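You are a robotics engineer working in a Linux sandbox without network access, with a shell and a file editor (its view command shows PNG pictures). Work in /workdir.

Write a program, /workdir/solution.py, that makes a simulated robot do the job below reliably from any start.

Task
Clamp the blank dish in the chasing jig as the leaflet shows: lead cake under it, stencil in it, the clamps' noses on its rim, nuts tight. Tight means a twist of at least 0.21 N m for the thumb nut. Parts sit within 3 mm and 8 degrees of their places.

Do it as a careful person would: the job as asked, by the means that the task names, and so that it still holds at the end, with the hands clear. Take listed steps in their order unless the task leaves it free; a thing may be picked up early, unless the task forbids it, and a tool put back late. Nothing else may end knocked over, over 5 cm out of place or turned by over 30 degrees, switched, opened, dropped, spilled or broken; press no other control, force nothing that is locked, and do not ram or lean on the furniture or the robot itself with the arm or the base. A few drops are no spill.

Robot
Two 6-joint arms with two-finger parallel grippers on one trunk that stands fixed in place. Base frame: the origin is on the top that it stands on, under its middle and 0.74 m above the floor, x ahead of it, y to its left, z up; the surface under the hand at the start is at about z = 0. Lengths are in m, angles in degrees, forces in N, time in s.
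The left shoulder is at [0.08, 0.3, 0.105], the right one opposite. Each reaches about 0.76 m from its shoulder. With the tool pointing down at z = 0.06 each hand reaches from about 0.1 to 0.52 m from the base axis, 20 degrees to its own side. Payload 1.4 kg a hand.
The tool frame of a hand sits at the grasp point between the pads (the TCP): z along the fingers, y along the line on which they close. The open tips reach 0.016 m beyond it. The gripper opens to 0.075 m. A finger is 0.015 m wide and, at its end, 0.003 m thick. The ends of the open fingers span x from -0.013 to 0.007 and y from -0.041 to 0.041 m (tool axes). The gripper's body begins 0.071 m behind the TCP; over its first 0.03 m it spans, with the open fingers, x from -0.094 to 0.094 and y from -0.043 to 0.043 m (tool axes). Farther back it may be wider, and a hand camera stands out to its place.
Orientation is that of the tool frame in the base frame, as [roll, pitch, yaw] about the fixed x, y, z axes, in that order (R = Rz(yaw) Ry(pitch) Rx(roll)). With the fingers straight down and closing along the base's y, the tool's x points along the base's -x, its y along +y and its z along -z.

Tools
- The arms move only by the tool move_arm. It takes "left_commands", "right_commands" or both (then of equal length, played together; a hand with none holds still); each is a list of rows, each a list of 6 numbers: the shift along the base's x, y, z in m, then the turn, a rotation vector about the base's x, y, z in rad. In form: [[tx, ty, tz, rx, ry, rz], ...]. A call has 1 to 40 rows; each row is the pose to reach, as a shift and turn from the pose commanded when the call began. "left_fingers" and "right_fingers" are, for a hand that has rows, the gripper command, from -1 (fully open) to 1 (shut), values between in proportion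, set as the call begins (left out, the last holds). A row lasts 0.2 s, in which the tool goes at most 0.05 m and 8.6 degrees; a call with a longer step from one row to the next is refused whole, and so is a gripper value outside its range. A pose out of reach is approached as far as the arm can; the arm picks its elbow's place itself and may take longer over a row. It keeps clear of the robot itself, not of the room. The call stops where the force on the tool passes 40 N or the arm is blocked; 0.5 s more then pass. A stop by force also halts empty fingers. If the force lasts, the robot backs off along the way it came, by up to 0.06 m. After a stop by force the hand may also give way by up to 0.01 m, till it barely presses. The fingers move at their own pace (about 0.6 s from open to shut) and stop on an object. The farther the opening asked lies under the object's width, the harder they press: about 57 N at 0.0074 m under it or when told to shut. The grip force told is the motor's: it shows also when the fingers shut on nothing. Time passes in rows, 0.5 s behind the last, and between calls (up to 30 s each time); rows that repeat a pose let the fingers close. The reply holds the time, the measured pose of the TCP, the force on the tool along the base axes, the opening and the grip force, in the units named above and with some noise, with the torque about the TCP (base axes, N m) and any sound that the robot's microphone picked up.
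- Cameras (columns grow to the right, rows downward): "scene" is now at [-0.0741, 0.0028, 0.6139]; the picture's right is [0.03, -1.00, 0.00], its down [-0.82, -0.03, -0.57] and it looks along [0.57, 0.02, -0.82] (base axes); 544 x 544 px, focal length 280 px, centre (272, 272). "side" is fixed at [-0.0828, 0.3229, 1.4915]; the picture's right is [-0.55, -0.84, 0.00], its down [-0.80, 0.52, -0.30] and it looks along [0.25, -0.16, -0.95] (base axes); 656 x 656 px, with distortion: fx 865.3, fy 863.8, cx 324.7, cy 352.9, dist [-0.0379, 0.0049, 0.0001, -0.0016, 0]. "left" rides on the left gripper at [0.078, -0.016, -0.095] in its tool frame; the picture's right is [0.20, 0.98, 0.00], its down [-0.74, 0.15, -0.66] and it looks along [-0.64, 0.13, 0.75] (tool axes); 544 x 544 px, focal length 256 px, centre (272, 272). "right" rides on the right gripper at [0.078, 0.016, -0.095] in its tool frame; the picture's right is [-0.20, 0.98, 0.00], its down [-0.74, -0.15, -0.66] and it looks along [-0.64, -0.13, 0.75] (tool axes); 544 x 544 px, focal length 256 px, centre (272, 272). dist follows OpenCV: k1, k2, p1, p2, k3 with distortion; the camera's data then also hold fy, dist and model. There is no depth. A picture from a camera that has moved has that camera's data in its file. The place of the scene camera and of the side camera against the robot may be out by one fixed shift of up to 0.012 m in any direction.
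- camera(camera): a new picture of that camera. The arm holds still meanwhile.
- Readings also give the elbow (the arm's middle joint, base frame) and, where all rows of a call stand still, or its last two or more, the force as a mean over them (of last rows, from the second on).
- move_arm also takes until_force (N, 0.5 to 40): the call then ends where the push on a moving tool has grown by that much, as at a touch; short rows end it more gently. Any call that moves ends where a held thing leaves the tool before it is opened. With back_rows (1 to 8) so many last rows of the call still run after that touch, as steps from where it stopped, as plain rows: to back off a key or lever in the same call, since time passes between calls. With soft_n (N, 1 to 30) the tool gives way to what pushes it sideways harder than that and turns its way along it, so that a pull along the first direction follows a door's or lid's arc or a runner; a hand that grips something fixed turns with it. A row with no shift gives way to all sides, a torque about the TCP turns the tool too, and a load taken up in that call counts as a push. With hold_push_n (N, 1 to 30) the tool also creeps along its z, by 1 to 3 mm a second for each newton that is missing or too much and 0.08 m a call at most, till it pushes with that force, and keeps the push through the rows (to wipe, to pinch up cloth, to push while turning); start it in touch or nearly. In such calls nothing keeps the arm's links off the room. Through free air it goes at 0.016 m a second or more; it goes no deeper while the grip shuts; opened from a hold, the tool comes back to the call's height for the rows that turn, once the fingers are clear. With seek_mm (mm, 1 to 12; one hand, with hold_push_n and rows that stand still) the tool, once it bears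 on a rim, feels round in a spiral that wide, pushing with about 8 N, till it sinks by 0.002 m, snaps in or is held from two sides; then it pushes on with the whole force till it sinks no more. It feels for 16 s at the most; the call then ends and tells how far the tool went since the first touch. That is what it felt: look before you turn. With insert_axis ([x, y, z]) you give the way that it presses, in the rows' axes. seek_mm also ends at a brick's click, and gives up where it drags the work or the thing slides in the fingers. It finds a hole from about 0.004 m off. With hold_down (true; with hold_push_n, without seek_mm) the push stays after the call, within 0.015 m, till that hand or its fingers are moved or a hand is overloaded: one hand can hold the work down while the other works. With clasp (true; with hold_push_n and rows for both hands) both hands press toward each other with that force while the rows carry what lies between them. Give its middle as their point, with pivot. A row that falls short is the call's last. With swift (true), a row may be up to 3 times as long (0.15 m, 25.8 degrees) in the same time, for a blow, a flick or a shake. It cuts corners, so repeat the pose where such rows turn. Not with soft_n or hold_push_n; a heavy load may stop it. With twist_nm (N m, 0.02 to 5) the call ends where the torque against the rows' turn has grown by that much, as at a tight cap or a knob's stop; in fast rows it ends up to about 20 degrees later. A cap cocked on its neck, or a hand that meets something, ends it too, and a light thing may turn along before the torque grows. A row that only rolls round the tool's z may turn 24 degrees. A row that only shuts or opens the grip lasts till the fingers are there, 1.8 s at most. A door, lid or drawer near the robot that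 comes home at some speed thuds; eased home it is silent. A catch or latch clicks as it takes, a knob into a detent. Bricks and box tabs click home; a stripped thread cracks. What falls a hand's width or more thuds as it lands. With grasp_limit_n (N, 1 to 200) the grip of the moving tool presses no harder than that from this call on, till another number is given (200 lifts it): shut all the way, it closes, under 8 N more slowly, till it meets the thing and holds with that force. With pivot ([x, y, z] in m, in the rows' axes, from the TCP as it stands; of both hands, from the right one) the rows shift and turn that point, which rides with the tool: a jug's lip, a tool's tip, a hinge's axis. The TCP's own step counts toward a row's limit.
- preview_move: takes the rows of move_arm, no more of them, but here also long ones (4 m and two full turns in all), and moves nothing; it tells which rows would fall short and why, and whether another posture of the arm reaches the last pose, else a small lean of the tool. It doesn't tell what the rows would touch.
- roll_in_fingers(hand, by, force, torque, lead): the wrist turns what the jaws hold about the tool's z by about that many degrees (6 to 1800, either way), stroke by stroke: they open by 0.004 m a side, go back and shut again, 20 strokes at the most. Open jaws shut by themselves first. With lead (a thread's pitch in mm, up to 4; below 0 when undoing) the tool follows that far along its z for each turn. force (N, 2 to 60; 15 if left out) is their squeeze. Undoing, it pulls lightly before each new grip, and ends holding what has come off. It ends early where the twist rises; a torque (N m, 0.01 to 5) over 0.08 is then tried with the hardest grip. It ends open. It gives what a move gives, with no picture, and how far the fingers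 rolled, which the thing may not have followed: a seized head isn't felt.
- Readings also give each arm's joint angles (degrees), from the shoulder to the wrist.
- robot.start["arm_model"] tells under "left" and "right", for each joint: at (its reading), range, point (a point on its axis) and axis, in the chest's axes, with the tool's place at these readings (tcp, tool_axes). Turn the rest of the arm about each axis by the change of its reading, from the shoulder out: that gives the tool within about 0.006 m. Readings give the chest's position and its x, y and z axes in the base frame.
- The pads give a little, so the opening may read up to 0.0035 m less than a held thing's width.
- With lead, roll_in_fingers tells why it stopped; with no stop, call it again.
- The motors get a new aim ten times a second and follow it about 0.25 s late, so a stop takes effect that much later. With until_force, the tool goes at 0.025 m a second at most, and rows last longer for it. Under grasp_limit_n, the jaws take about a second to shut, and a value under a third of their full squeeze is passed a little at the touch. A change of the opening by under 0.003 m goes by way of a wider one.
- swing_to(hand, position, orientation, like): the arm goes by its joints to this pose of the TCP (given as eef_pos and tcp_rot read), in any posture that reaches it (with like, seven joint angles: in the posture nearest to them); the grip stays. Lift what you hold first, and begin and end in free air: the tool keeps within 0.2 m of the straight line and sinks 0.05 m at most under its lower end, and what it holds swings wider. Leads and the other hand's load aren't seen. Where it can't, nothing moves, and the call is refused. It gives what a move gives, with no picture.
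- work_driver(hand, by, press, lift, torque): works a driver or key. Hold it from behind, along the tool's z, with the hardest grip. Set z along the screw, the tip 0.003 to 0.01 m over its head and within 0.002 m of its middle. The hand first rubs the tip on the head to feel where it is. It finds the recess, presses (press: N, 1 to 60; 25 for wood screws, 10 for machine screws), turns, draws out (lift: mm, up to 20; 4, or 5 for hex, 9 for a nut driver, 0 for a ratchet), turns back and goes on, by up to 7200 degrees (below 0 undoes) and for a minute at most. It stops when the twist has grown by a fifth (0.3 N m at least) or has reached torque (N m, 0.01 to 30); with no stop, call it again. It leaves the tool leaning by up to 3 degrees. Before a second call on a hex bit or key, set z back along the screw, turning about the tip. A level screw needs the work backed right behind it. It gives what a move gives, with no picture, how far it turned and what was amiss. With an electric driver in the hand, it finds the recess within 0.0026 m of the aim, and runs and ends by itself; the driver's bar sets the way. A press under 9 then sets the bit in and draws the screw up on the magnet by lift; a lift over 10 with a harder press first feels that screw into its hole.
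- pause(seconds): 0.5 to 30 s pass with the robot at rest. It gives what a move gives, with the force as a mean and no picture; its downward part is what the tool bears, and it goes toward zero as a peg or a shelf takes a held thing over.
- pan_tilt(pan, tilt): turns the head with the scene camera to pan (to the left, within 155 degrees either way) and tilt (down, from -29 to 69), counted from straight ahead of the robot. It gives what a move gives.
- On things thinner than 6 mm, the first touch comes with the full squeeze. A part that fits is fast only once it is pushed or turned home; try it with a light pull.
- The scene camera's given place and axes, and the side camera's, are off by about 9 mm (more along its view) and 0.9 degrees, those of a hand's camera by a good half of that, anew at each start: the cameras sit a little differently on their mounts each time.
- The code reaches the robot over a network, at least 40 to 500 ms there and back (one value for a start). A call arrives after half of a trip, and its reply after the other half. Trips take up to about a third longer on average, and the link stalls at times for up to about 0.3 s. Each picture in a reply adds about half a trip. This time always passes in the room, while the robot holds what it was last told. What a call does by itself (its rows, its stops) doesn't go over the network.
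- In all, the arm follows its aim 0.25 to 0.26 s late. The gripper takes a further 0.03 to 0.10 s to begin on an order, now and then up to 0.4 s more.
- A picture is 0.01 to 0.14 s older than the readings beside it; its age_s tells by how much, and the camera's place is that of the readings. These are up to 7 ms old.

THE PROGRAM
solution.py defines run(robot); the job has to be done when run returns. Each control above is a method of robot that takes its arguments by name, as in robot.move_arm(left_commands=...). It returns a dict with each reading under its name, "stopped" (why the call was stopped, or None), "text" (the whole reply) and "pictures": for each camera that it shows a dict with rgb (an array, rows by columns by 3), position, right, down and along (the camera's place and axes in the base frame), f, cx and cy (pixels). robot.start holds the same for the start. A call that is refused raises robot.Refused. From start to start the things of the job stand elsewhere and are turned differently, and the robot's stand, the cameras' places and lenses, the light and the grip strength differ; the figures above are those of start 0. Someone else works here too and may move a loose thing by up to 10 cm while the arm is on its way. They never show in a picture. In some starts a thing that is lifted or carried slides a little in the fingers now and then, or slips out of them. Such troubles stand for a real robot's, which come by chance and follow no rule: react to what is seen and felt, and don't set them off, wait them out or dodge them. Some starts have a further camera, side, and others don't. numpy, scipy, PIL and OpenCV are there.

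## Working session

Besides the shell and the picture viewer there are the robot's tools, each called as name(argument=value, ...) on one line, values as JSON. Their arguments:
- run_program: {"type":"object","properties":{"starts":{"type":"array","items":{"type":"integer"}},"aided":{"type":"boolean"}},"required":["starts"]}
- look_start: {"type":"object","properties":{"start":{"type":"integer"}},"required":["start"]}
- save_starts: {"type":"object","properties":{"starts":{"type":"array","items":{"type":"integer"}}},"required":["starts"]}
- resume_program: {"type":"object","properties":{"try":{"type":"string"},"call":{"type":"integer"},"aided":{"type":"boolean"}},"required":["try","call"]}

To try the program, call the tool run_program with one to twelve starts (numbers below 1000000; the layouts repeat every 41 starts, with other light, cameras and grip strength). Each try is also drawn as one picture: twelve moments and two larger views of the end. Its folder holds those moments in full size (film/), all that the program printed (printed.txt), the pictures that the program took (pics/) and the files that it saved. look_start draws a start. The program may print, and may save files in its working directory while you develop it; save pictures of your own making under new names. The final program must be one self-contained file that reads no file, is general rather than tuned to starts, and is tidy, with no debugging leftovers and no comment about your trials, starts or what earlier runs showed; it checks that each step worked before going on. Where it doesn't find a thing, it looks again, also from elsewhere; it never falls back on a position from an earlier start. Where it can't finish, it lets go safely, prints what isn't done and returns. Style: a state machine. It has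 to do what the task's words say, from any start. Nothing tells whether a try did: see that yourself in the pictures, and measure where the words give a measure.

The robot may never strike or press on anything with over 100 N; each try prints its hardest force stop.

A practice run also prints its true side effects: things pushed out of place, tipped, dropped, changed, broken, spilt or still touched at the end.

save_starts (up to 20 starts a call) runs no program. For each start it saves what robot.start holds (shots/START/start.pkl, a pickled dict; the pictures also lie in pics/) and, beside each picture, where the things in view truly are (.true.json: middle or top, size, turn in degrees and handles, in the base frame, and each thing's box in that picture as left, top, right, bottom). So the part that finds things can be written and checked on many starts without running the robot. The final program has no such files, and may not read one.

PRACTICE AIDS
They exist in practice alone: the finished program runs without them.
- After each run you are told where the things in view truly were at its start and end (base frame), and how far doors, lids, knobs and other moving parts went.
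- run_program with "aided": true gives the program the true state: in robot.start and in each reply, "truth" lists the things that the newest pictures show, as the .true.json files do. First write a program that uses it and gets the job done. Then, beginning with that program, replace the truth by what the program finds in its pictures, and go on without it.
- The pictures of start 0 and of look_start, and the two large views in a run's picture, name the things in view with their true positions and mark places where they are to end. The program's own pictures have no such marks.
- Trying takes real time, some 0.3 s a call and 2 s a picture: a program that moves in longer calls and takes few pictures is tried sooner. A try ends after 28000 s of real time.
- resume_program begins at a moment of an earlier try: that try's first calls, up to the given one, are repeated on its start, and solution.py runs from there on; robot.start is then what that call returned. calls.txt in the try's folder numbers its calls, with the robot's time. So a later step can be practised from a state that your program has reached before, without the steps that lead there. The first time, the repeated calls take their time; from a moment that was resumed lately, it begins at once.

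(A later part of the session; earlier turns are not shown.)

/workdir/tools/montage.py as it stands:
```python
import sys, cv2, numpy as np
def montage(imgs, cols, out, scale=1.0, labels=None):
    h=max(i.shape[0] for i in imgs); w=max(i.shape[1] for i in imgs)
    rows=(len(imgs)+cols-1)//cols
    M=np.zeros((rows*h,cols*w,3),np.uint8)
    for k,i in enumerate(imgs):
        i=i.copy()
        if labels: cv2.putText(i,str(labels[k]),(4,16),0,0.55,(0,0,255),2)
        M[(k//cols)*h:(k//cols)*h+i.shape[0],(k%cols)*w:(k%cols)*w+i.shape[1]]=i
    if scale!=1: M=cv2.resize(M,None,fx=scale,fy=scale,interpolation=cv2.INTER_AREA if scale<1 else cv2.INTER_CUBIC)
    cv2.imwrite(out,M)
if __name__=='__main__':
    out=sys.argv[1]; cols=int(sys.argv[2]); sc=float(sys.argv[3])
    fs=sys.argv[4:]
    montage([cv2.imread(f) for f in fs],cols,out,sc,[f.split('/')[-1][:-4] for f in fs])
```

```bash
cd /workdir && cat src/j_job.py
```

```text
# ---------------------------------------------------------------- the job

WEIGHTS = {'cake': 3.8, 'dish': 2.9, 'stencil': 0.7, 'clamp': 0.7, 'nut': 0.7}
# How far above its seat a part first meets the jig, and how far from its seat it may end.
ENTRIES = {'cake': 4 * MM, 'dish': 5 * MM, 'stencil': 3 * MM, 'clamp': 30 * MM, 'nut': 10 * MM}
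LEEWAYS = {'cake': 2.6 * MM, 'dish': 2.6 * MM, 'stencil': 2.4 * MM, 'clamp': 3.5 * MM, 'nut': 3.5 * MM}
# Where to feel for a stud that was missed: along the line of sight, and across it.
FEELS = np.array([(0, 0), (-1.8, 0), (1.8, 0), (0, 1.6), (0, -1.6), (-3.5, 0), (3.5, 0)]) * MM
NUT_TIGHT_HEIGHT, NUT_GRIP_HEIGHT = 68.5 * MM, 75 * MM
TIGHT_TWIST = 0.45
MOST_TROUBLES = 40


class Job:
    """The state machine. Each state is a method that returns the next one."""

    def __init__(self, robot):
        self.link = Link(robot)
        self.arms = [Arm(self.link, name) for name in SIDES]
        self.world = World(self.arms)
        self.gaze, self.scene_error = np.array(robot.start['head pan, tilt']) * DEG, np.eye(4)
        self.arm = self.part = self.hold = self.target = self.step = self.looks = None
        self.plan = NO_PLAN
        self.calibrated, self.troubles = False, 0

    def run(self):
        state = self.find_fixtures
        while state:
            try:
                note(self, state.__name__)  #DEV
                state = state()
            except Trouble as trouble:
                print(f'{state.__name__}: {trouble}')
                self.troubles += 1
                if self.troubles > MOST_TROUBLES + 5:
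                    break
                state = self.recover
        self.report()

    # ------------------------------------------------------------ states

    def find_fixtures(self):
        """Finds the jig and the leaflet with the head's camera, moving the arms aside if they hide them."""
        world = self.world
        for postures, pan in (((), 0), (((0, TUCKED), (120, TUCKED), (120, AT_EASE)), 0), ((), 25), ((), -25),
                              (((120, TUCKED), (50, TUCKED)), 0)):
            for (swing, posture), arm in itertools.product(postures, self.arms):
                world.parking[arm] = np.r_[swing * SIDES[arm.name] * DEG, posture]
                self.park(arm)
            view = self.link.scene(self.gaze[0] + pan * DEG, self.gaze[1])
            world.jig = world.leaflet = None
            jig = find_jig(view, world.in_the_way(), 0.5 * DEG)
            leaflet = find_leaflet(view, world.in_the_way(), level(jig.pose)) if jig.quality > 0.55 else NO_FIT
            note(self, 'fixtures', show(jig.pose), jig.quality, show(leaflet.pose), leaflet.quality, jig.count, leaflet.count)  #DEV
            if leaflet.quality > 0.85 and leaflet.count > 55:
                world.jig, world.leaflet = (flat(*fit.pose[:2, 3], yaw_of(fit.pose)) for fit in (jig, leaflet))
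                self.scene_error = world.jig @ inv(level(jig.pose))
                return self.calibrate
        raise Trouble('the jig or the leaflet is not to be seen')

    def calibrate(self):
        """Looks at the jig from several postures of each arm to learn where the hands truly are."""
        world = self.world
        calibration = Calibration(self.arms, world.jig)
        self.stand_aside(AT_EASE, 120)
        for arm in sorted(self.arms, key=lambda a: np.linalg.norm(base_of(a.name) - world.jig[:3, 3])):
            options = viewpoints(self.space(arm), world.jig[:3, 3] + 20 * MM * UP, 0.22, 0.40)
            used, good = [], 0
            while good < 4 and len(used) < 8 and len(options):
                if used:
                    scores = np.linalg.norm((options[:, None] - used) * [2, 1.5, 1, 1.3, 1.5, 0.6], axis=2).min(1)
                else:
                    scores = -posture_cost(options)
                distances = np.linalg.norm(arm.pose_at(options)[:, :3, 3] - world.jig[:3, 3], axis=1)
                used.append(options[np.argmax(scores - 3 * distances)])
                self.travel(arm, used[-1])
                view = arm.look()
                fit = view.hunt(JIG, calibration.jig, 30 if good else 56,
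                                np.repeat((8 * MM, 2 * DEG) if good else (15 * MM, 4 * DEG), 3), 0.7)
                note(self, 'view', view.index, np.round(used[-1] / DEG), show(fit.pose), round(fit.quality, 2), fit.count)  #DEV
                if fit.quality > 0.52 and fit.count > 120:
                    calibration.add(arm, view, fit)
                    good += 1
            note(self, arm.name, arm.errors[:6] / DEG, arm.errors[6:] / MM, show(inv(MOUNTS[arm.name]) @ arm.mount), arm.mount_quality)  #DEV
            if good < 2:
                raise Trouble(f'the {arm.name} camera does not find the jig')
        note(self, 'jig', show(calibration.jig), [show(inv(calibration.jig) @ a.pose_at(q) @ a.mount @ s) for a, q, s, w in calibration.sightings])  #DEV
        correction = calibration.jig @ inv(world.jig)
        world.jig, world.leaflet = calibration.jig, correction @ world.leaflet
        self.scene_error, self.calibrated = correction @ self.scene_error, True
        return self.survey

    def survey(self):
        """Finds the parts with the head's camera, with the arms in two postures so that they hide nothing."""
        world = self.world
        world.parts = [part for part in world.parts if part.seat is not None or part.pose[2, 3] > 8 * MM]
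        for posture, swing in ((TUCKED, 75), (AT_EASE, 120)):
            self.stand_aside(posture, swing)
            for pan in (-40, 40):
                view = self.link.scene(pan * DEG, 60 * DEG)
                view.pose = self.scene_error @ view.pose
                world.take_in(view)
        note(self, inventory(self))  #DEV
        return self.choose

    def choose(self):
        """Takes the leaflet's next open step and the part that suits it best."""
        world = self.world
        self.step = next((index for index in range(len(SEATS)) if not world.seated(index)), None)
        if self.step is None:
            self.part = min(world.parts, key=lambda part: part.tightenings if part.kind == 'nut' and part.seat else 9)
            return self.tighten if self.part.tightenings < 2 else self.finish
        parts = world.loose(SEATS[self.step].kind)
        misplaced = [part for part in parts if apart(part.pose, world.jig @ self.goal()) < 30 * MM]
        self.plan = NO_PLAN
        for part in misplaced or sorted(parts, key=lambda part: part.failures - 3 * min(part.quality, 0.8)):
            self.part, self.plan = part, self.plan_for(part)
            if self.plan.arm:
                return self.approach
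        return self.search

    def search(self):
        """Takes one more look around for the part that is wanted."""
        self.looks = self.looks or self.ways_to_look()
        look = next(self.looks, None)
        if look is None:
            print(f'No {SEATS[self.step].kind} was found that can be picked up.')
            return self.finish
        look()
        note(self, inventory(self))  #DEV
        return self.choose

    def approach(self):
        """Hovers over the part and plans anew from what the hand's camera shows there."""
        world, part = self.world, self.part
        for _ in range(4):
            plan = self.plan
            arm = self.arm = plan.arm
            note(self, 'plan', part.kind, arm.name, show(plan.tool), round(plan.cost, 1), plan.grip.width, plan.spot is not None and show(plan.spot))  #DEV
            self.travel(arm, arm.need(backed(plan.tool, HOVER)), FULL_OPENING)
            view = arm.look()
            if not world.locate(view, part, 25 * MM):
                note(self, 'not located', view.index)  #DEV
                world.parts.remove(part)
                world.take_in(view, arm)
                return self.choose
            note(self, 'locate', view.index, show(part.pose), off_truth(self, part.kind, part.pose))  #DEV
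            world.take_in(view, arm, part)
            self.plan = self.plan_for(part)
            if self.plan.arm is None:
                return self.choose
            change = untwist(inv(plan.tool) @ self.plan.tool)
            if self.plan.arm is arm and np.linalg.norm(change[:3]) < 15 * MM and np.linalg.norm(change[3:]) < 20 * DEG:
                return self.grasp if self.plan.grip.width else self.drag
        raise Trouble(f'no grip of the {part.kind} holds up to a close look')

    def drag(self):
        """Presses the shut fingertips on a part that is out of their grip's reach, and draws it nearer."""
        arm, part, tool = self.arm, self.part, self.plan.tool
        shift = (self.plan.spot - part.pose)[:3, 3]
        arm.glide(backed(tool, 10 * MM), opening=0.0)
        arm.settle(raised(tool, 6 * MM), PAD, 2 * MM, 3 * MM, 4)
        arm.glide(raised(tool, -7 * MM), 4 * MM, free=False)
        note(self, 'pressed', show(inv(tool) @ arm.pose), self.link.readings[arm.name + '_contact_force'])  #DEV
        arm.glide(shifted(raised(tool, -7 * MM), shift), 6 * MM, free=False)
        note(self, 'dragged', show(inv(shifted(tool, shift)) @ arm.pose), self.link.readings[arm.name + '_contact_force'])  #DEV
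        arm.glide(raised(arm.pose, 15 * MM), 6 * MM, free=False)
        arm.glide(backed(shifted(tool, shift), HOVER), opening=FULL_OPENING)
        part.pose, part.distance, part.failures = self.plan.spot, 1.0, part.failures + 1
        self.world.take_in(arm.look(), arm)
        if part.failures > 6:
            raise Trouble(f'the {part.kind} cannot be drawn into reach')
        return self.choose

    def grasp(self):
        arm, part, grip = self.arm, self.part, self.plan.grip
        turn = inv(part.pose) @ self.plan.tool
        near = HEIGHTS[part.kind] + 7 * MM - apply(grip.tool, (0, 0, TIP))[2]
        arm.glide(backed(self.plan.tool, near), opening=grip.opening)
        if not self.world.locate(arm.look(), part, 5 * MM):
            raise Trouble(f'the {part.kind} is not where it was')
        note(self, 'locate', show(part.pose), off_truth(self, part.kind, part.pose))  #DEV
        tool = part.pose @ turn
        arm.settle(backed(tool, near), PAD, 1.2 * MM)
        arm.glide(tool, 6 * MM, free=False)
        arm.settle(tool, PAD, 2 * MM, 1.8 * MM, 3, free=False)
        offset = untwist(inv(arm.pose) @ tool)
        arm.set_fingers(0)
        note(self, 'shut', np.round(offset * UNITS, 1), arm.width)  #DEV
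        if abs(arm.width - grip.width) > 3.5 * MM:
            raise Trouble(f'the fingers did not close on the {part.kind}')
        self.hold = twist(offset * [1, 0, 1, 0, 1, 0]) @ inv(grip.tool)
        arm.load = (WEIGHTS[part.kind], apply(self.hold, (0, 0, 8 * MM)))
        arm.glide(backed(tool, HOVER), 10 * MM, free=False)
        self.measure_hold(arm.look())
        return self.carry

    def carry(self):
        """Takes the part over its seat, or over a free spot if it has to be gripped anew."""
        world, arm, part = self.world, self.arm, self.part
        grip, blocks = self.plan.grip._replace(tool=inv(self.hold)), world.blocks(part, arm)
        poses = alike(part.kind, world.jig @ self.goal() if self.plan.spot is None else self.plan.spot)
        costs = holding_costs(arm, [grip], poses, blocks)[0]
        self.target = poses[costs.argmin()]
        if costs.min() > grip.cost + 60:
            self.target = nearest_spot(world, arm, part, grip)
            self.plan = self.plan._replace(spot=self.target)
        self.travel(arm, arm.need(backed(self.target @ grip.tool, HOVER)))
        return self.insert if self.plan.spot is None else self.put_down

    def put_down(self):
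        arm, part = self.arm, self.part
        self.measure_hold(arm.look())
        tool = self.target @ inv(self.hold)
        arm.glide(backed(tool, 8 * MM), 10 * MM)
        arm.glide(raised(tool, -3 * MM), 4 * MM, free=False)
        self.release(tool)
        if not self.world.locate(arm.look(), part, 15 * MM):
            self.world.parts.remove(part)
        return self.choose

    def insert(self):
        """Lines the part up with its seat as one picture shows both, and lowers it."""
        arm, part, kind, jig = self.arm, self.part, self.part.kind, self.world.jig
        seat = inv(jig) @ self.target
        for attempt in range(4):
            view = arm.look()
            self.measure_hold(view)
            jig = self.measure_jig(view, jig)
            sight = unit((part.pose - view.pose)[:3, 3] * [1, 1, 0])
            tool = shifted(jig @ seat @ inv(self.hold), FEELS[part.misses % len(FEELS)] @ [sight, np.cross(UP, sight)])
            poised = arm.pose_at(arm.dipped(arm.need(raised(tool, ENTRIES[kind])), -5 * MM))
            miss = apply(poised, self.hold[:3, 3]) - part.pose[:3, 3]
            note(self, 'miss', np.round(miss / MM, 1))  #DEV
            if attempt == 3 or (np.linalg.norm(miss[:2]) < 0.8 * MM and abs(miss[2]) < 4 * MM):
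                break
            if miss[2] < -10 * MM:
                arm.glide(raised(poised, 3 * MM), 8 * MM)
            arm.settle(poised, self.hold[:3, 3], 0.5 * MM if attempt else 1.5 * MM)
        if np.linalg.norm(miss[:2]) > 3 * MM:
            raise Trouble(f'the {kind} does not come to stand over its seat')

        def height():
            return (inv(jig @ seat) @ arm.pose @ self.hold)[2, 3]

        arm.follow([arm.dipped(arm.joints, height() - max(ENTRIES[kind] - 8 * MM, -3 * MM))], False, stride=3 * MM)
        note(self, 'dipped', show(inv(jig @ seat) @ arm.pose @ self.hold))  #DEV
        if kind in ('clamp', 'nut'):
            arm.glide(raised(tool, max(ENTRIES[kind] - 16 * MM, -4 * MM)), 4 * MM, free=False)
            note(self, 'lower', show(inv(jig @ seat) @ arm.pose @ self.hold))  #DEV
            if height() > ENTRIES[kind] - 4.5 * MM:
                note(self, 'MISSED', part.misses)  #DEV
                part.misses += 1
                arm.glide(raised(poised, 3 * MM), 6 * MM, free=False)
                if part.misses % len(FEELS):
                    return self.insert
                raise Trouble(f'the {kind} does not go onto the stud')
        if kind == 'clamp':
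            arm.glide(raised(tool, -4 * MM), 4 * MM, free=False)
            note(self, 'down', show(inv(jig @ seat) @ arm.pose @ self.hold))  #DEV
            for turn in (3, 6):
                if height() > 2 * MM:
                    arm.follow([arm.need(jig @ seat @ flat(0, 0, side * turn * DEG, -5 * MM) @ inv(self.hold))
                                for side in (1, -1, 0)], False, turn=2 * DEG)
        note(self, 'home', show(inv(jig @ seat) @ arm.pose @ self.hold))  #DEV
        self.release(tool)
        part.pose = self.target
        return self.inspect

    def inspect(self):
        """Checks that the part sits in its place."""
        world, part = self.world, self.part
        offset, quality = self.measure_seat(self.arm.look(), part, self.goal())
        if quality < 0.4:
            world.parts.remove(part)
            raise Trouble(f'the {part.kind} is not to be seen in the jig')
        part.pose = level(world.jig @ self.goal() @ offset)
        if np.linalg.norm(offset[:2, 3]) > LEEWAYS[part.kind] or abs(offset[2, 3]) > 4 * MM or tilt_of(offset) > 5 * DEG \
                or (part.kind == 'clamp' and abs(yaw_of(offset)) > 6 * DEG):
            raise Trouble(f'the {part.kind} does not sit in its place')
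        part.pose, part.seat, self.looks = self.target, self.step, None
        return self.choose

    def tighten(self):
        """Screws a nut down stroke by stroke until it resists."""
        world, nut = self.world, self.part
        stud = STUDS[nut.seat % 3]
        arm, grip, turns = plan_stroke(world, nut, apply(world.jig @ stud, NUT_GRIP_HEIGHT * UP))
        self.arm, self.plan = arm, Plan(0, arm, grip, None, None)
        note(self, arm.name, len(turns), show(grip.tool))  #DEV

        def tools(jig, headings, height=0.0):
            return frame(apply(jig @ stud, (NUT_GRIP_HEIGHT + height) * UP), rz(headings)) @ grip.tool

        self.travel(arm, arm.need(tools(world.jig, turns[0], 28 * MM)), FULL_OPENING)
        jig = self.measure_jig(arm.look(), world.jig)
        arm.set_fingers(grip.opening)
        arm.settle(tools(jig, turns[0], 22 * MM), PAD, 1.5 * MM)
        arm.glide(tools(jig, turns[0]), 6 * MM)
        for _ in range(int(10 * 2 * np.pi / (turns[0] - turns[-1]))):
            arm.settle(tools(jig, turns[0]), PAD, 1.5 * MM, rounds=4)
            arm.set_fingers(0)
            if abs(arm.width - grip.width) > 3.5 * MM:
                raise Trouble('the fingers did not close on the nut')
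            tight = self.turn_nut(arm, nut, [arm.need(tool) for tool in tools(jig, turns, -1.5 * MM)])
            arm.follow([arm.joints], False, rest=1)
            arm.set_fingers(grip.opening)
            if tight:
                break
            arm.follow([arm.need(tool) for tool in tools(jig, turns[::-1])], False)
        else:
            raise Trouble('the nut turns without getting tight')
        arm.glide(raised(arm.pose, 25 * MM), free=False)
        arm.set_fingers(FULL_OPENING)
        nut.pose = world.jig @ raised(stud, NUT_TIGHT_HEIGHT)
        offset, quality = self.measure_seat(arm.look(), nut, raised(stud, NUT_TIGHT_HEIGHT))
        if quality > 0.5 and offset[2, 3] > 4 * MM:
            raise Trouble('the nut resists before it is down')
        nut.tightenings += 1
        return self.choose

    def recover(self):
        """Gets the hand clear after a trouble and finds where to go on."""
        arm, part = self.arm, self.part
        if self.hold is not None and arm.width < self.plan.grip.width - 3.5 * MM:
            print(f'The {part.kind} has slipped out.')
            self.world.parts.remove(part)
            self.looks = self.ways_to_look(arm.pose[:3, 3] * [1, 1, 0])
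            self.hold = arm.load = None
        if part is not None:
            part.failures += 1
        if arm is not None:
            if self.hold is None and self.plan.arm is arm:
                arm.follow([arm.joints], False, opening=max(self.plan.grip.opening, arm.width), rest=4)
            self.rise(arm)
        if self.hold is not None:
            if part.failures % 3 == 0 or self.troubles > MOST_TROUBLES:
                self.plan = self.plan._replace(spot=nearest_spot(self.world, arm, part, self.plan.grip))
            return self.carry
        if self.troubles > MOST_TROUBLES:
            return self.finish
        return self.choose if self.calibrated else self.find_fixtures

    def finish(self):
        self.park_both()

    def report(self):
        parts = [self.world.seated(index) for index in range(len(SEATS))]
        missing = [f'a {seat.kind} is not in its place' for seat, part in zip(SEATS, parts) if part is None]
        missing += ['a nut is not tight' for part in parts if part and part.kind == 'nut' and not part.tightenings]
        print('Not done: ' + '; '.join(missing) + '.' if missing else 'The dish is clamped in the jig.')

    # ------------------------------------------------------------ moving

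    def space(self, arm, opening=FULL_OPENING):
        if self.hold is None or arm is not self.arm:
            return Space(arm, self.world.blocks(mover=arm), opening)
        points = SHAPES[self.part.kind].rows[:, :3]
        points = apply(self.hold, points[::len(points) // 70 + 1])
        return Space(arm, self.world.blocks(self.part, arm), arm.width, np.c_[points, np.zeros(len(points))])

    def travel(self, arm, q, opening=None):
        for other in self.arms:
            if other is not arm:
                self.park(other)
        arm.recover_aim()
        arm.follow(self.space(arm).route(q), opening=opening, stride=35 * MM if self.hold is None else 22 * MM)

    def stand_aside(self, posture, swing):
        """Parks both arms as near to that posture and swing as the room allows."""
        self.park_both()
        for arm in self.arms:
            options = np.array([np.r_[(swing + extra) * SIDES[arm.name] * DEG, joints]
                                for joints in (posture, TUCKED) for extra in (0, 15, -15, -30, -50, -70)])
            self.world.parking[arm] = options[np.argmax(np.minimum(self.space(arm).room(options), 30 * MM))]
            self.park(arm)

    def park(self, arm):
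        if np.abs(arm.joints - self.world.parking[arm]).max() > 4 * DEG:
            arm.recover_aim()
            arm.follow(self.space(arm).route(self.world.parking[arm]))

    def park_both(self):
        for arm in self.arms:
            self.park(arm)

    def rise(self, arm):
        """Lifts the hand straight off what it is near to."""
        for height in (45 * MM, 25 * MM, 10 * MM):
            if arm.pose[2, 3] < 0.13 and usable(arm.joints_for(backed(arm.pose, height)), DEG):
                with contextlib.suppress(Trouble):
                    arm.glide(backed(arm.pose, height), 8 * MM, free=False)
                break

    def release(self, tool):
        arm = self.arm
        self.part.pose = level(arm.pose @ self.hold)
        if self.plan.spot is not None:
            self.part.pose[2, 3] = 0.0
        arm.load = None
        arm.follow([arm.joints], False, rest=1)
        self.hold = None
        arm.set_fingers(self.plan.grip.opening)
        arm.glide(backed(tool, 25 * MM), 8 * MM, free=False)
        arm.glide(backed(tool, HOVER), opening=FULL_OPENING)

    def turn_nut(self, arm, nut, path):
        """Turns along the path, in steps that shorten as the nut nears its seat; tells whether it got tight."""
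        twist_now, path = 0.0, path[1:]
        while path and twist_now < TIGHT_TWIST:
            near = nut.turned > 1500 * DEG
            count = 1 if twist_now > 0.22 else 2 if twist_now > 0.1 or nut.tightenings else 5 if near else len(path)
            steps, path = path[:count], path[count:]
            arm.follow(steps, False)
            nut.turned += len(steps) * STROKE_STEP
            reading = self.link.readings[arm.name + '_torque'][2]
            if not near:
                nut.idle.append(reading)
            twist_now = reading - np.clip(np.median(nut.idle), 0.05, 0.3)
            TORQUES.append((round(nut.turned / DEG), reading, round(arm.width / MM, 1)))  #DEV
        note(self, 'stroke', *TORQUES); TORQUES.clear()  #DEV
        return twist_now >= TIGHT_TWIST

    # ------------------------------------------------------------ looking and planning

    def goal(self):
        return SEATS[self.step].pose

    def plan_for(self, part):
        plan = plan_move(self.world, part, self.world.jig @ self.goal())
        if plan.cost > 25 and part.failures < 6:
            plan = min(plan, plan_drag(self.world, part), key=lambda option: option.cost)
        return plan

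    def ways_to_look(self, lost_at=None):
        def with_hand(place):
            arm = self.arm = min(self.arms, key=lambda a: np.linalg.norm(base_of(a.name) - place))
            options = viewpoints(self.space(arm), place, 0.22, 0.34)
            if len(options):
                self.travel(arm, options[np.argmin(posture_cost(options) + np.abs(options - arm.joints).sum(1))],
                            FULL_OPENING)
                self.world.take_in(arm.look(), arm)

        if lost_at is not None:
            yield partial(with_hand, lost_at)
        yield self.survey
        side = -1 if SEATS[self.step].kind in ('clamp', 'nut') else 1
        for y, x in itertools.product((0.2, 0.42, 0.0, -0.2, -0.42), (-0.22, -0.02, 0.18)):
            yield partial(with_hand, apply(self.world.jig, (x, side * y, 0)))

    def measure_hold(self, view):
        """Finds how the part lies between the fingers."""
        kind, pad = self.part.kind, frame(PAD)
        if abs(self.arm.width - self.plan.grip.width) > 3.5 * MM:
            raise Trouble(f'the {kind} is not held as it was')
        loose = 2.5 * DEG if kind == 'dish' else 0.7 * DEG
        fit = view.hunt(SHAPES[kind].moved(inv(pad) @ self.hold), view.tool @ pad, 12,
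                        (3 * MM, 0.8 * MM, 3 * MM, loose, 4 * DEG, loose), 0.62)
        change = inv(view.tool @ pad) @ fit.pose
        note(self, 'hold', view.index, show(change), round(fit.quality, 2), fit.count, off_truth(self, kind, fit.pose @ inv(pad) @ self.hold))  #DEV
        if fit.quality > 0.4:
            self.hold = pad @ change @ inv(pad) @ self.hold
        self.part.pose = view.tool @ self.hold

    def measure_jig(self, view, jig):
        fit = self.world.screened(view, None).hunt(JIG, jig, 8, np.repeat((3 * MM, 0.6 * DEG), 3), 0.55)
        note(self, 'jig', view.index, show(inv(self.world.jig) @ fit.pose), round(fit.quality, 2), fit.count)  #DEV
        return fit.pose if fit.quality > 0.35 else jig

    def measure_seat(self, view, part, seat):
        """How a part stands to its seat, and how sure that is."""
        jig = self.measure_jig(view, self.world.jig)
        fit = self.world.refit(view, part, jig @ inv(self.world.jig) @ part.pose, 8 * MM, 3 * MM, 3 * DEG)
        note(self, 'seated', show(inv(jig @ seat) @ fit.pose), round(fit.quality, 2), fit.count, truth_of(self, part.kind, part.pose))  #DEV
        return inv(jig @ seat) @ fit.pose, fit.quality


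def run(robot):
    job = Job(robot)
    try:  #DEV
        job.run()  #DEV
    finally:  #DEV
        dump(job)  #DEV
    return  #DEV
    job.run()
```

```bash
cd /workdir && cat tools/m2.py tools/m3.py; echo ------; cat tools/an.py; cat tools/ed.py
```

```text
from an import *
R=pickle.load(open('v/sight.pkl','rb'))
def grav(q):
    # rough gravity torques on joints 1,2,3 (N m), arm of ~ 1.0 + 0.7 + 0.9 kg
    sh,el,fo,wr,to=link_frames('left',np.r_[0,q[1:]])
    cs=[(apply(sh,np.array([0,0,0.15])),1.0*9.8),(apply(el,np.array([-0.05,0,0.13])),0.9*9.8),(apply(fo,np.array([-0.02,0,0.06])),0.4*9.8),(apply(to,np.array([-0.035,0,-0.1])),0.7*9.8)]
    t=np.zeros(6)
    for j,(F,k) in enumerate(((sh,0),(el,1),(fo,2))): t[j+1]=sum(w*(c[0]-F[0,3]) for c,w in cs[k:])
    ax=fo[:3,0]; t[4]=np.cross(cs[3][0]-wr[:3,3],[0,0,-cs[3][1]])@ax
    return t
for r in R:
    r['g']=grav(r['q']); r['g0']=grav(r['home'])
    floor=np.diag(np.array([0.5*MM]*3+[0.2*DEG]*3)**2)
    if r['kind']!='jig': floor[2,2]=(1.2*MM)**2; floor[0,0]=floor[1,1]=(1*MM)**2
    if r['kind'] not in('jig','clamp'): floor[5,5]=1e4
    cov=np.linalg.inv(r['weight']+1e-3*np.eye(6))+floor
    r['W']=np.linalg.cholesky(np.linalg.inv(cov)).T
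    if r['kind'] not in('jig','clamp'):
        P=forward(r['name'],r['q']+r['errors'][:6])@r['mount']@r['seen']; r['true']=flat(*r['true'][:2,3],yaw_of(P))
EXTRA={'comp':(4,np.array([0.3,0.3,1,1])*DEG),'gain':(6,np.full(6,0.02)),'tilt':(2,np.full(2,1*DEG)),'len':(3,np.full(3,3*MM)),'camrot':(3,np.full(3,0.5*DEG)),'camsh':(3,np.full(3,2*MM)),'toolrot':(2,np.full(2,2*DEG)),'sin':(6,np.full(6,1*DEG)),'cos':(6,np.full(6,1*DEG))}
BASE=np.r_[np.array([2,0.8,0.8,3.5,3.5,2])*DEG,20*MM,20*MM,6*MM]
def pose(r,x,terms):
    p={};k=9
    for t in terms: p[t]=x[k:k+EXTRA[t][0]]; k+=EXTRA[t][0]
    q=r['q']+x[:6]
    if 'comp' in p: q=q+np.r_[0,p['comp'],0]*(r['g']-r['g0'])
    if 'gain' in p: q=q+p['gain']*(r['q']-r['home'])
    if 'sin' in p: q=q+p['sin']*np.sin(r['q']-r['home'])
    if 'cos' in p: q=q+p['cos']*(np.cos(r['q']-r['home'])-1)
    T=forward(r['name'],q)
    if 'len' in p:
        F=link_frames(r['name'],q); T=shifted(T,F[0][:3,2]*p['len'][0]+F[1][:3,2]*p['len'][1]+T[:3,2]*p['len'][2])
    if 'tilt' in p: B=frame(base_of(r['name'])); T=B@twist(np.r_[0,0,0,p['tilt'],0])@inv(B)@T
    if 'toolrot' in p: T=T@twist(np.r_[0,0,0,p['toolrot'],0])
    T=shifted(T,x[6:9])@r['mount']
    if 'camrot' in p: T=T@twist(np.r_[0,0,0,p['camrot']])
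    if 'camsh' in p: T=T@twist(np.r_[p['camsh'],0,0,0])
    return T
def fit(rs,terms,scale=1):
    sp=np.concatenate([BASE*scale]+[EXTRA[t][1] for t in terms]); J=[r for r in rs if r['kind']=='jig'][0]['true']
    def res(x):
        jig=J@flat(*x[-3:])
        return np.concatenate([x[:-3]/sp,x[-3:]/[8*MM,8*MM,1*DEG]]+[r['W']@untwist(inv(pose(r,x,terms)@r['seen'])@(jig if r['kind']=='jig' else r['true'])) for r in rs])
    x0=np.zeros(len(sp)+3); x0[:9]=rs[0]["errors"]; s=least_squares(res,x0,loss='soft_l1',f_scale=2,x_scale='jac',max_nfev=30)
    return s
if __name__=='__main__':
    groups={}
    for r in R:
        if not r['held']: groups.setdefault((r['run'],r['name']),[]).append(r)
    groups={k:v for k,v in groups.items() if len(v)>=9}
    for terms in eval(sys.argv[1]):
        cost=[];X=[]
        for k,rs in groups.items():
            s=fit(rs,terms,2); cost.append(s.cost); X.append(s.x)
        print(terms,np.round(cost),round(sum(cost)),flush=True)
        if len(sys.argv)>2:
            for k,x in zip(groups,X): print(k[0][9:],k[1],x[:6]/DEG,x[6:9]/MM,x[9:-3]/np.concatenate([EXTRA[t][1] for t in terms]+[[]]))
from m2 import *
from multiprocessing import Pool
runs=sorted({r['run'] for r in R})
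def P(r,e,c,t):
    B=frame(base_of(r['name']))
    return shifted(B@twist(np.r_[0,0,0,t,0])@inv(B)@forward(r['name'],r['q']+e[:6]+np.r_[0,c,0]*DEG*(r['g']-r['g0'])),e[6:9])
def trial(cfg):
    sp=np.r_[np.array(cfg['j'])*DEG,20*MM,20*MM,cfg.get('z',6)*MM]; c=np.array(cfg['c']); out=[]; J=[]; t0=np.array([0,cfg['t']])*DEG; cost=0; TT=[]
    for run in runs:
        rs=[r for r in R if r['run']==run]; cal=[r for r in rs if r['cal'] and r['kind']=='jig']; J0=cal[0]['true']
        H={r['name']:r for r in cal}
        def res(x):
            jig=J0@flat(*x[:3]); E=dict(left=x[3:12],right=x[12:21]); t=[x[:3]/[15*MM,15*MM,3*DEG],(x[21:]-t0)/(cfg['ts']*DEG)]
            for n,e in E.items():
                h=H[n]['home']; t+=[e/sp,(P(dict(H[n],q=h,g=H[n]['g0']),e,c,x[21:])-forward(n,h))[:3,3]/(cfg['slip']*MM)]
            return np.concatenate(t+[r['W']@untwist(inv(P(r,E[r['name']],c,x[21:])@r['mount']@r['seen'])@jig) for r in cal])
        s=least_squares(res,np.r_[0,0,0,H['left']['errors'],H['right']['errors'],t0],loss='soft_l1',f_scale=2,x_scale='jac',max_nfev=12); x=s.x; cost+=s.cost; TT.append(x[21:]/DEG)
        E=dict(left=x[3:12],right=x[12:21]); jig=J0@flat(*x[:3])
        for r in rs:
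            if r['cal']: continue
            T=P(r,E[r['name']],c,x[21:])@r['mount']@r['seen']
            if r['kind']=='jig': J.append(untwist(inv(jig)@T))
            elif r['kind'] in('cake','dish','stencil'): out.append((run,r['kind'],r['i'],np.r_[(T-r['true'])[:3,3]/MM,tilt_of(T)/DEG],np.round(r['q']/DEG)))
    A=np.array([o[3] for o in out]); J=np.array(J)
    s='%s cost %.0f xy %.1f zmean %.1f z %.1f z90 %.1f zmax %.1f tilt %.2f | jig %s'%(list(cfg.values()),cost,np.sqrt((A[:,:2]**2).sum(1).mean()),A[:,2].mean(),np.sqrt((A[:,2]**2).mean()),np.percentile(abs(A[:,2]),90),abs(A[:,2]).max(),A[:,3].mean(),np.sqrt((J**2).mean(0))*np.r_[[1e3]*3,[1/DEG]*3])
    if cfg.get('v'): s+='\n'+str(np.array(TT).T)+'\n'+'\n'.join('%s %s %d %s %s'%o for o in out if abs(o[3][2])>3.5)
    return s
if __name__=='__main__':
    with Pool(2) as p:
        for s in p.imap(trial,eval(sys.argv[1])): print(s,flush=True)
------
import sys, glob, pickle, types
def load_src(pattern='src/[a-z]_*.py'):
    m = types.ModuleType('S'); src = ''.join(open(f).read() for f in sorted(glob.glob('/workdir/' + pattern)))
    exec(compile('VERBOSE=False\nVIEWS=[]\n' + src, 'S', 'exec'), m.__dict__); return m
S = load_src(); globals().update({k: v for k, v in S.__dict__.items() if not k.startswith('__')})
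np.set_printoptions(precision=2, suppress=True, linewidth=220)
def rpose(r, h): return frame(r[h + '_eef_pos'], Rotation.from_euler('xyz', r[h + '_tcp_rot'], degrees=True).as_matrix())
def jac(h, q):
    T = forward(h, q); J = np.zeros((6, 6))
    for i in range(6):
        U = forward(h, q + 1e-6 * np.eye(6)[i]); J[:3, i] = (U - T)[:3, 3] / 1e-6; J[3:, i] = turn_of(U[:3, :3] @ T[:3, :3].T) / 1e-6
    return J
def moves(log, h):
    aim = rpose(log[0][2], h); q = inverse(h, aim); out = []
    for i, (c, a, r, p) in enumerate(log):
        if c == 'swing_to' and a['hand'] == h: aim = frame(a['position'], Rotation.from_euler('xyz', a['orientation'], degrees=True).as_matrix())
        elif c == 'move_arm' and h + '_commands' in a:
            x = np.array(a[h + '_commands'][-1]); aim = frame(aim[:3, 3] + x[:3], Rotation.from_rotvec(x[3:]).as_matrix() @ aim[:3, :3])
        else: continue
        q1 = inverse(h, rpose(r, h))
        out.append(dict(i=i, aim=inverse(h, aim), q=q1, dq=q1 - q, tau=jac(h, q1).T @ np.r_[r[h + '_contact_force'], r[h + '_torque']], r=r, a=a)); q = q1
    return out
from montage import montage
def getview(run, D, index):
    v = [v for v in D['views'] if v['index'] == index][0]
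    pic = dict(D['log'][index][3][v['name']]); pic['rgb'] = cv2.imread(picfile(run, D, index))[..., ::-1].copy()
    view = View(pic, v['pose']); view.blocked[385:] = True; view.tool = v['pose'] @ inv(v['mount']); view.joints = v['joints']; view.name = v['name']
    view.screens = fingers_shape(v['width']).moved(view.tool).solids; view.truth = D['log'][index][2].get('truth'); view.width = v['width']; view.index = index
    return view
def draw(view, items=(), z=2, roi=None):
    im = cv2.resize(np.ascontiguousarray(view.rgb[..., ::-1]), None, fx=z, fy=z, interpolation=cv2.INTER_CUBIC)
    for shape, pose, col in items:
        for u, v in view.edges(shape, pose)[1]: cv2.circle(im, (int(((u + 0.5) * z - 0.5) * 16), int(((v + 0.5) * z - 0.5) * 16)), 14, col, -1, cv2.LINE_AA, 4)
    if roi is not None:
        u, v, s = map(int, roi); im = np.pad(im, ((s * z, s * z), (s * z, s * z), (0, 0)))[max(v, 0) * z:(max(v, 0) + 2 * s) * z, max(u, 0) * z:(max(u, 0) + 2 * s) * z]
    return np.ascontiguousarray(im)

def picfile(run, D, index):
    name = D['log'][index][1]['camera']; calls = [i for i, l in enumerate(D['log']) if l[0] == 'camera' and l[1]['camera'] == name]
    files = sorted(glob.glob(f'{run}/pics/*_{name}.png'), key=lambda f: int(f.split('/')[-1].split('_')[0]))
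    return files[len(files) - len(calls) + calls.index(index)]
def loadrun(run): return pickle.load(open(run + '/log.pkl', 'rb'))

NAMES={'lead cake':'cake','blank dish':'dish','scale stencil':'stencil','strap clamp':'clamp','thumb nut':'nut'}
class FakeArm(Arm):
    def __init__(s,name,r=None):
        s.name=name; s.errors=np.zeros(9); s.mount=MOUNTS[name]; s.barred=[]; s.q=np.r_[70*DEG*SIDES[name],TUCKED] if r is None else inverse(name, rpose(r,name))
    joints=property(lambda s:s.q)
def readings_at(D, index):
    return next(l[2] for l in D['log'][index::-1] if 'left_eef_pos' in l[2])
def world_at(D, index, st=None):
    st = st or [s for s in D['states'] if s['n']<=index][-1]
    arms=[FakeArm(n, readings_at(D,index)) for n in SIDES]
    for a in arms: a.errors = st['arms'][a.name]['errors']
    w=World(arms); w.jig, w.leaflet = st['jig'], st['leaflet']
    return w, st
def sceneview(run, D, index, error=np.eye(4)):
    pic = dict(D['log'][index][3]['scene']); pic['rgb'] = cv2.imread(picfile(run, D, index))[..., ::-1].copy()
    v = View(pic); v.pose = error @ v.pose; v.index = index
    return v
def true_parts(D, index=None):
    out=[]
    for l in (D['log'] if index is None else D['log'][index:index+1]):
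        for t in l[2].get('truth', []):
            if t['name'] in NAMES and not any(k==NAMES[t['name']] and np.linalg.norm(p[:2,3]-t['centre'][:2])<0.01 for k,p in out):
                out.append((NAMES[t['name']], flat(*t['centre'][:2], (t['yaw']+180)*DEG)))
    return out

def full_world(D, index):
    w, st = world_at(D, index)
    w.parking = {a: st['parking'][a.name] for a in w.arms}
    for a in w.arms: a.mount = st['arms'][a.name]['mount']
    for d in st['parts']:
        p = Part.__new__(Part); p.__dict__.update(d); w.parts.append(p)
    return w, st
def handview(run, D, index):
    v = getview(run, D, index)
    v.fingers = [apply(v.tool, np.vstack(pair)) for side in (1, -1) for pair in itertools.pairwise(finger_sections(v.width, side))]
    return v
def show(T): return '%s %s' % (np.round(T[:3, 3] * 1e3, 1), np.round(Rotation.from_matrix(T[:3, :3]).as_euler('xyz', degrees=True), 1))
def sub(f, a, b, n=1):
    f = '/workdir/src/' + f
    s = open(f).read(); assert s.count(a) >= 1, (f, a); open(f, 'w').write(s.replace(a, b) if n == 0 else s.replace(a, b, n))
def span(f, a, b, new):
    f = '/workdir/src/' + f
    s = open(f).read(); i = s.index(a); j = s.index(b, i) if b else len(s); open(f, 'w').write(s[:i] + new + s[j:])
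```

```bash
cd /workdir && cat tools/l1.py tools/l2.py tools/h1.py tools/h2.py tools/m1.py; ls runs | tail -30; ls v
```

```text
from an import *
import re as R
ims=[]
for run in ['runs/018_start0']+sorted(glob.glob('runs/019_start*')):
    try: notes=open(run+'/notes.txt').read().split('\n')
    except: continue
    D=None
    for i,l in enumerate(notes):
        if 'not located' in l:
            D=D or loadrun(run); idx=int(l.split()[-1]); pl=notes[i-1]; kind=pl.split()[3]
            xyz=np.array(R.search(r'\[(.*?)\]',pl)[1].split(),float)*MM
            w,st=full_world(D,idx-1); v=handview(run,D,idx)
            c=[p for p in w.parts if p.kind==kind]
            if not c: print(run,idx,'none'); continue
            part=min(c,key=lambda p:np.linalg.norm(p.pose[:2,3]-xyz[:2]))
            tp=[p for k,p in true_parts(D,idx) if k==kind]
            t=min(tp,key=lambda p:apart(p,part.pose)) if tp else None
            f=w.refit(v,part,raised(part.pose,-part.pose[2,3]),25*MM)
            s='%s %d %s prior %s fit %s q%.2f sh%.2f'%(run[5:],idx,kind,np.round(part.pose[:2,3]/MM),show(f.pose),f.quality,f.share)
            if t is not None:
                g=w.screened(v,part).hunt(SHAPES[kind],t,30,spread_of(kind,15*MM,6*MM,1*DEG,15*DEG),0.9)
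                s+=' | true %s free %s q%.2f'%(np.round(t[:2,3]/MM),show(g.pose),g.quality)
            print(s)
            im=draw(v,[(SHAPES[kind],f.pose,(0,255,0))],1)[:385]; cv2.putText(im,'%s %d'%(run[9:],idx),(5,20),0,0.6,(255,0,0),2); ims.append(im)
montage(ims,4,'v/m.png',0.75)
from an import *
ims=[]
for run,idx,kind,xy in [('4',144,'clamp',(287,-194)),('7',107,'dish',(172,487)),('4',155,'clamp',(299,-295))]:
    run='runs/019_start'+run; D=loadrun(run); w,st=full_world(D,idx-1); v=handview(run,D,idx)
    part=min([p for p in w.parts if p.kind==kind],key=lambda p:np.linalg.norm(p.pose[:2,3]/MM-xy))
    f=w.refit(v,part,raised(part.pose,-part.pose[2,3]),5*MM); print(show(part.pose),show(f.pose),f.quality,f.share,[(t['centre'],t['tilt']) for t in v.truth if NAMES.get(t['name'])==kind],v.width)
    ims.append(draw(v,[(SHAPES[kind],f.pose,(0,255,0))],2,(272,200,140)))
for run,idx in [('10',187),('8',176),('3',139)]:
    run='runs/019_start'+run; D=loadrun(run); w,st=full_world(D,idx-1); v=handview(run,D,idx)
    s=SEATS[st['step']]; part=min([p for p in w.parts if p.kind==s.kind],key=lambda p:apart(p.pose,w.jig@s.pose))
    j=w.screened(v,None).hunt(JIG,w.jig,8,np.repeat((3*MM,0.6*DEG),3),0.55).pose
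    u=v.project((j@s.pose)[:3,3]); h=70 if s.kind=='clamp' else 140
    ims.append(draw(v,[(SHAPES[s.kind],j@s.pose,(0,255,0))],280//h,(*u,h)))
montage(ims,3,'v/m.png',1)
from an import *
from multiprocessing import Pool
def one(run):
    try: D=loadrun(run)
    except Exception: return []
    jig=D['states'][-1]['jig']
    yaw=round(yaw_of(jig)/DEG/45)*45*DEG
    fin=[t for l in D['log'] for t in l[2].get('truth',[]) if t['name']=='thumb nut' and 0.074<t['centre'][2]<0.078]
    if fin:
        c=np.array([min((np.array(t['centre'])-rz(yaw)@s[:3,3] for s in STUDS),key=lambda p:np.linalg.norm((p-jig[:3,3])[:2])) for t in fin]).mean(0)
    elif yaw==0: c=np.array([0.335,round((jig[1,3]-0.03)/0.1)*0.1+0.03,0])
    else: return []
    TJ=flat(c[0],c[1],yaw); print(run,show(TJ),show(jig),flush=True); out=[]
    for vv in D['views']:
        if vv['name']=='scene': continue
        i=vv['index']; w,st=full_world(D,i-1)
        if st['state'] not in('insert','inspect'): continue
        v=handview(run,D,i); kind=SEATS[st['step']].kind
        f=w.screened(v,None).hunt(JIG,jig,8,np.repeat((3*MM,0.6*DEG),3),0.55)
        if f.quality<0.6: continue
        seat=SEATS[st['step']].pose
        ts=[t for t in v.truth if NAMES.get(t['name'])==kind]
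        if not ts: continue
        t=min(ts,key=lambda t:np.linalg.norm(t['centre']-(TJ@seat)[:3,3]))
        T=f.pose@inv(TJ)@flat(*t['centre'][:2],(t['yaw']+180)*DEG,t['centre'][2])
        out.append(dict(run=run,i=i,kind=kind,state=st['state'],centre=T,tilt=t['tilt'],jig=f.pose,step=st['step'],hold=st['hold'],n=st['n']))
    return out
if __name__=='__main__':
    runs=['runs/018_start0']+sorted(glob.glob('runs/019_start*'))
    with Pool(2) as p: R=sum(p.map(one,runs,1),[])
    pickle.dump(R,open('v/held.pkl','wb')); print(len(R))
    ims=[]; C=[r for r in R if r['kind']=='clamp' and r['state']=='insert' and r['tilt']<=1]
    for r in C[::len(C)//12][:12]:
        D=loadrun(r['run']); v=handview(r['run'],D,r['i']); T=r['centre']@frame((0.45*MM,0,-6*MM))
        ims.append(draw(v,[(SHAPES['clamp'],T,(0,255,0))],3,(*v.project(r['centre'][:3,3]),70)))
    montage(ims,4,'v/m.png',1)
from an import *
H=pickle.load(open('v/held.pkl','rb')); kind=sys.argv[1]
def nut(p): return rounded([[0,0],[p[0]-p[2],0],[p[0],p[2]],[p[0],p[1]-p[3]],[p[0]-p[3],p[1]],[0,p[1]]],48,4)+bore(p[4],p[1]-p[5]+1)
def clamp(p): return prism([[p[0],-p[1]],[p[0],p[1]],[p[2],p[3]],[-p[4],p[3]],[-p[4],-p[3]],[p[2],-p[3]]],p[9]-1,p[6],[4,6,14,8,14,6],3,bevel=p[5])+bore(p[7],p[8])
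make,p=dict(nut=(nut,[13.9,15,1,1,4.2,1]),clamp=(clamp,[25,3.7,12.8,10,25.9,.8,12,4.7,12,1]))[kind]; p=np.array(p,float)
C=[]; DD={}
for r in H:
    if r['kind']!=kind or r['tilt']>2: continue
    D=DD.get(r['run']) or DD.setdefault(r['run'],loadrun(r['run'])); v=handview(r['run'],D,r['i'])
    T=r['centre']@frame((0.45*MM*(kind=='clamp'),0,-HEIGHTS[kind]/2))
    v.screens=v.screens+[s for s in JIG.moved(r['jig']).solids]
    C.append([v,T,T,r])
sp=(0.5*MM,)*3+(1.2*DEG,1.2*DEG,0.7*DEG if kind=='clamp' else 1e-4)
T_=C[::len(C)//30+1]
def score(shape,keep=False):
    tot=[]
    for c in T_:
        v,T,P,r=c; f=v.fit(shape,P,sp,(3,2,2) if keep else (2,),prior=T)
        pts,px,n=v.edges(shape,f.pose); d,k=v.nearest_edges(px,n,2); e=untwist(inv(T)@f.pose)[:3]/MM
        tot.append(np.mean(np.clip(k/16,0,1)*np.exp(-0.5*(d/0.55)**2))-0.02*min(e@e,6))
        if keep: c[2]=f.pose
    return np.mean(tot)
def bias(shape):
    E=[]
    for v,T,P,r in C:
        f=v.search(shape,[T],8,(3*MM,3*MM,3*MM,2*DEG,3*DEG,sp[5])); s=unit((T-v.pose)[:3,3]); e=(f.pose-T)[:3,3]/MM
        E.append([e@s,np.linalg.norm(e[:2]),e[2],f.quality,r['state']=='insert'])
    E=np.array(E)
    for m in (1,0): print(' held' if m else ' seated',(E[:,4]==m).sum(),'along/xy/z/q mean',E[E[:,4]==m,:4].mean(0),'sd',E[E[:,4]==m,:4].std(0),flush=True)
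print(kind,len(C)); bias(make(p)); best=score(make(p),True)
for step in (0.5,0.25,0.25,0.12):
    best=score(make(p))
    for i in range(len(p)):
        for s in (step,-step):
            while True:
                q=p.copy(); q[i]+=s
                if q[i]<=0.05: break
                sc=score(make(q))
                if sc>best+1.5e-3: best,p=sc,q
                else: break
    score(make(p),True); print(step,p,round(best,3),flush=True)
bias(make(p))
from an import *
from multiprocessing import Pool
def one(run):
    try: D=loadrun(run)
    except Exception: return []
    out=[]; last=D['states'][-1]; jig=last['jig']; cal=[s['n'] for s in D['states'] if s['state']=='survey'][0]
    prev={}
    for vv in D['views']:
        if vv['name']=='scene': continue
        i=vv['index']; v=handview(run,D,i); w,st=full_world(D,i)
        arm=[a for a in w.arms if a.name==vv['name']][0]
        arm.errors=last['arms'][arm.name]['errors']
        v.tool=arm.pose_at(v.joints); v.pose=v.tool@vv['mount']; v.screens=fingers_shape(v.width).moved(v.tool).solids
        held=st['hold'] is not None or (st['state']=='grasp' and v.width<0.06 and i-st['n']>4)
        mv=[m for m in moves(D['log'][:i],arm.name)] if False else None
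        rec=dict(run=run,i=i,name=arm.name,q=v.joints,mount=vv['mount'],cal=i<=cal,held=held,step=st['step'],home=last['arms'][arm.name]['home'],errors=arm.errors,state=st['state'])
        key=(arm.name,st['state'],st['n'])
        if st['state']=='insert' and key in prev: continue
        prev[key]=1
        if np.linalg.norm((v.pose-jig)[:3,3])<0.42 and st['state'] in('calibrate','insert','inspect','tighten'):
            f=w.screened(v,None).search(JIG,[jig],14,np.repeat((6*MM,1.2*DEG),3))
            if f.quality>0.55 and f.count>100: out.append(dict(rec,kind='jig',true=jig,seen=inv(v.pose)@f.pose,weight=f.weight,quality=f.quality))
        for t in v.truth or []:
            k=NAMES.get(t['name'])
            if k is None or t['tilt']>0.5 or abs(t['foot_top_z'][0])>0.001: continue
            T=flat(*t['centre'][:2],(t['yaw']+180)*DEG)@flat(0.45*MM*(k=='clamp'),0)
            if v.distance(T)>(0.2 if k in('nut','clamp') else 0.3) or st['state'] not in('approach','grasp'): continue
            f=v.search(SHAPES[k],[T,raised(T,7*MM),raised(T,-7*MM)],24,spread_of(k,12*MM,8*MM,1.5*DEG,5*DEG),keep=6)
            if f.quality>0.6 and f.share>0.6: out.append(dict(rec,kind=k,true=T,seen=inv(v.pose)@f.pose,weight=f.weight,quality=f.quality))
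    print(run,len(out),flush=True)
    return out
if __name__=='__main__':
    runs=['runs/018_start0']+sorted(glob.glob('runs/019_start*'))
    with Pool(2) as p: R=sum(p.map(one,runs,1),[])
    pickle.dump(R,open('v/sight.pkl','wb'))
016_start3
016_start4
016_start5
016_start6
016_start7
016_start8
016_start9
017_start12
017_start13
017_start15
017_start17
017_start19
017_start20
017_start21
017_start28
017_start3
017_start7
018_start0
019_start1
019_start10
019_start11
019_start12
019_start2
019_start3
019_start4
019_start5
019_start6
019_start7
019_start8
019_start9
a.png
a.txt
b.png
b.txt
cake.png
clamp.png
d.txt
dish.png
held.pkl
jigfit.pkl
jigfit2.pkl
layouts.pkl
m.png
miss.png
n.txt
nut.png
parts.pkl
self.pkl
selfcol.png
sight.pkl
stencil.png
```

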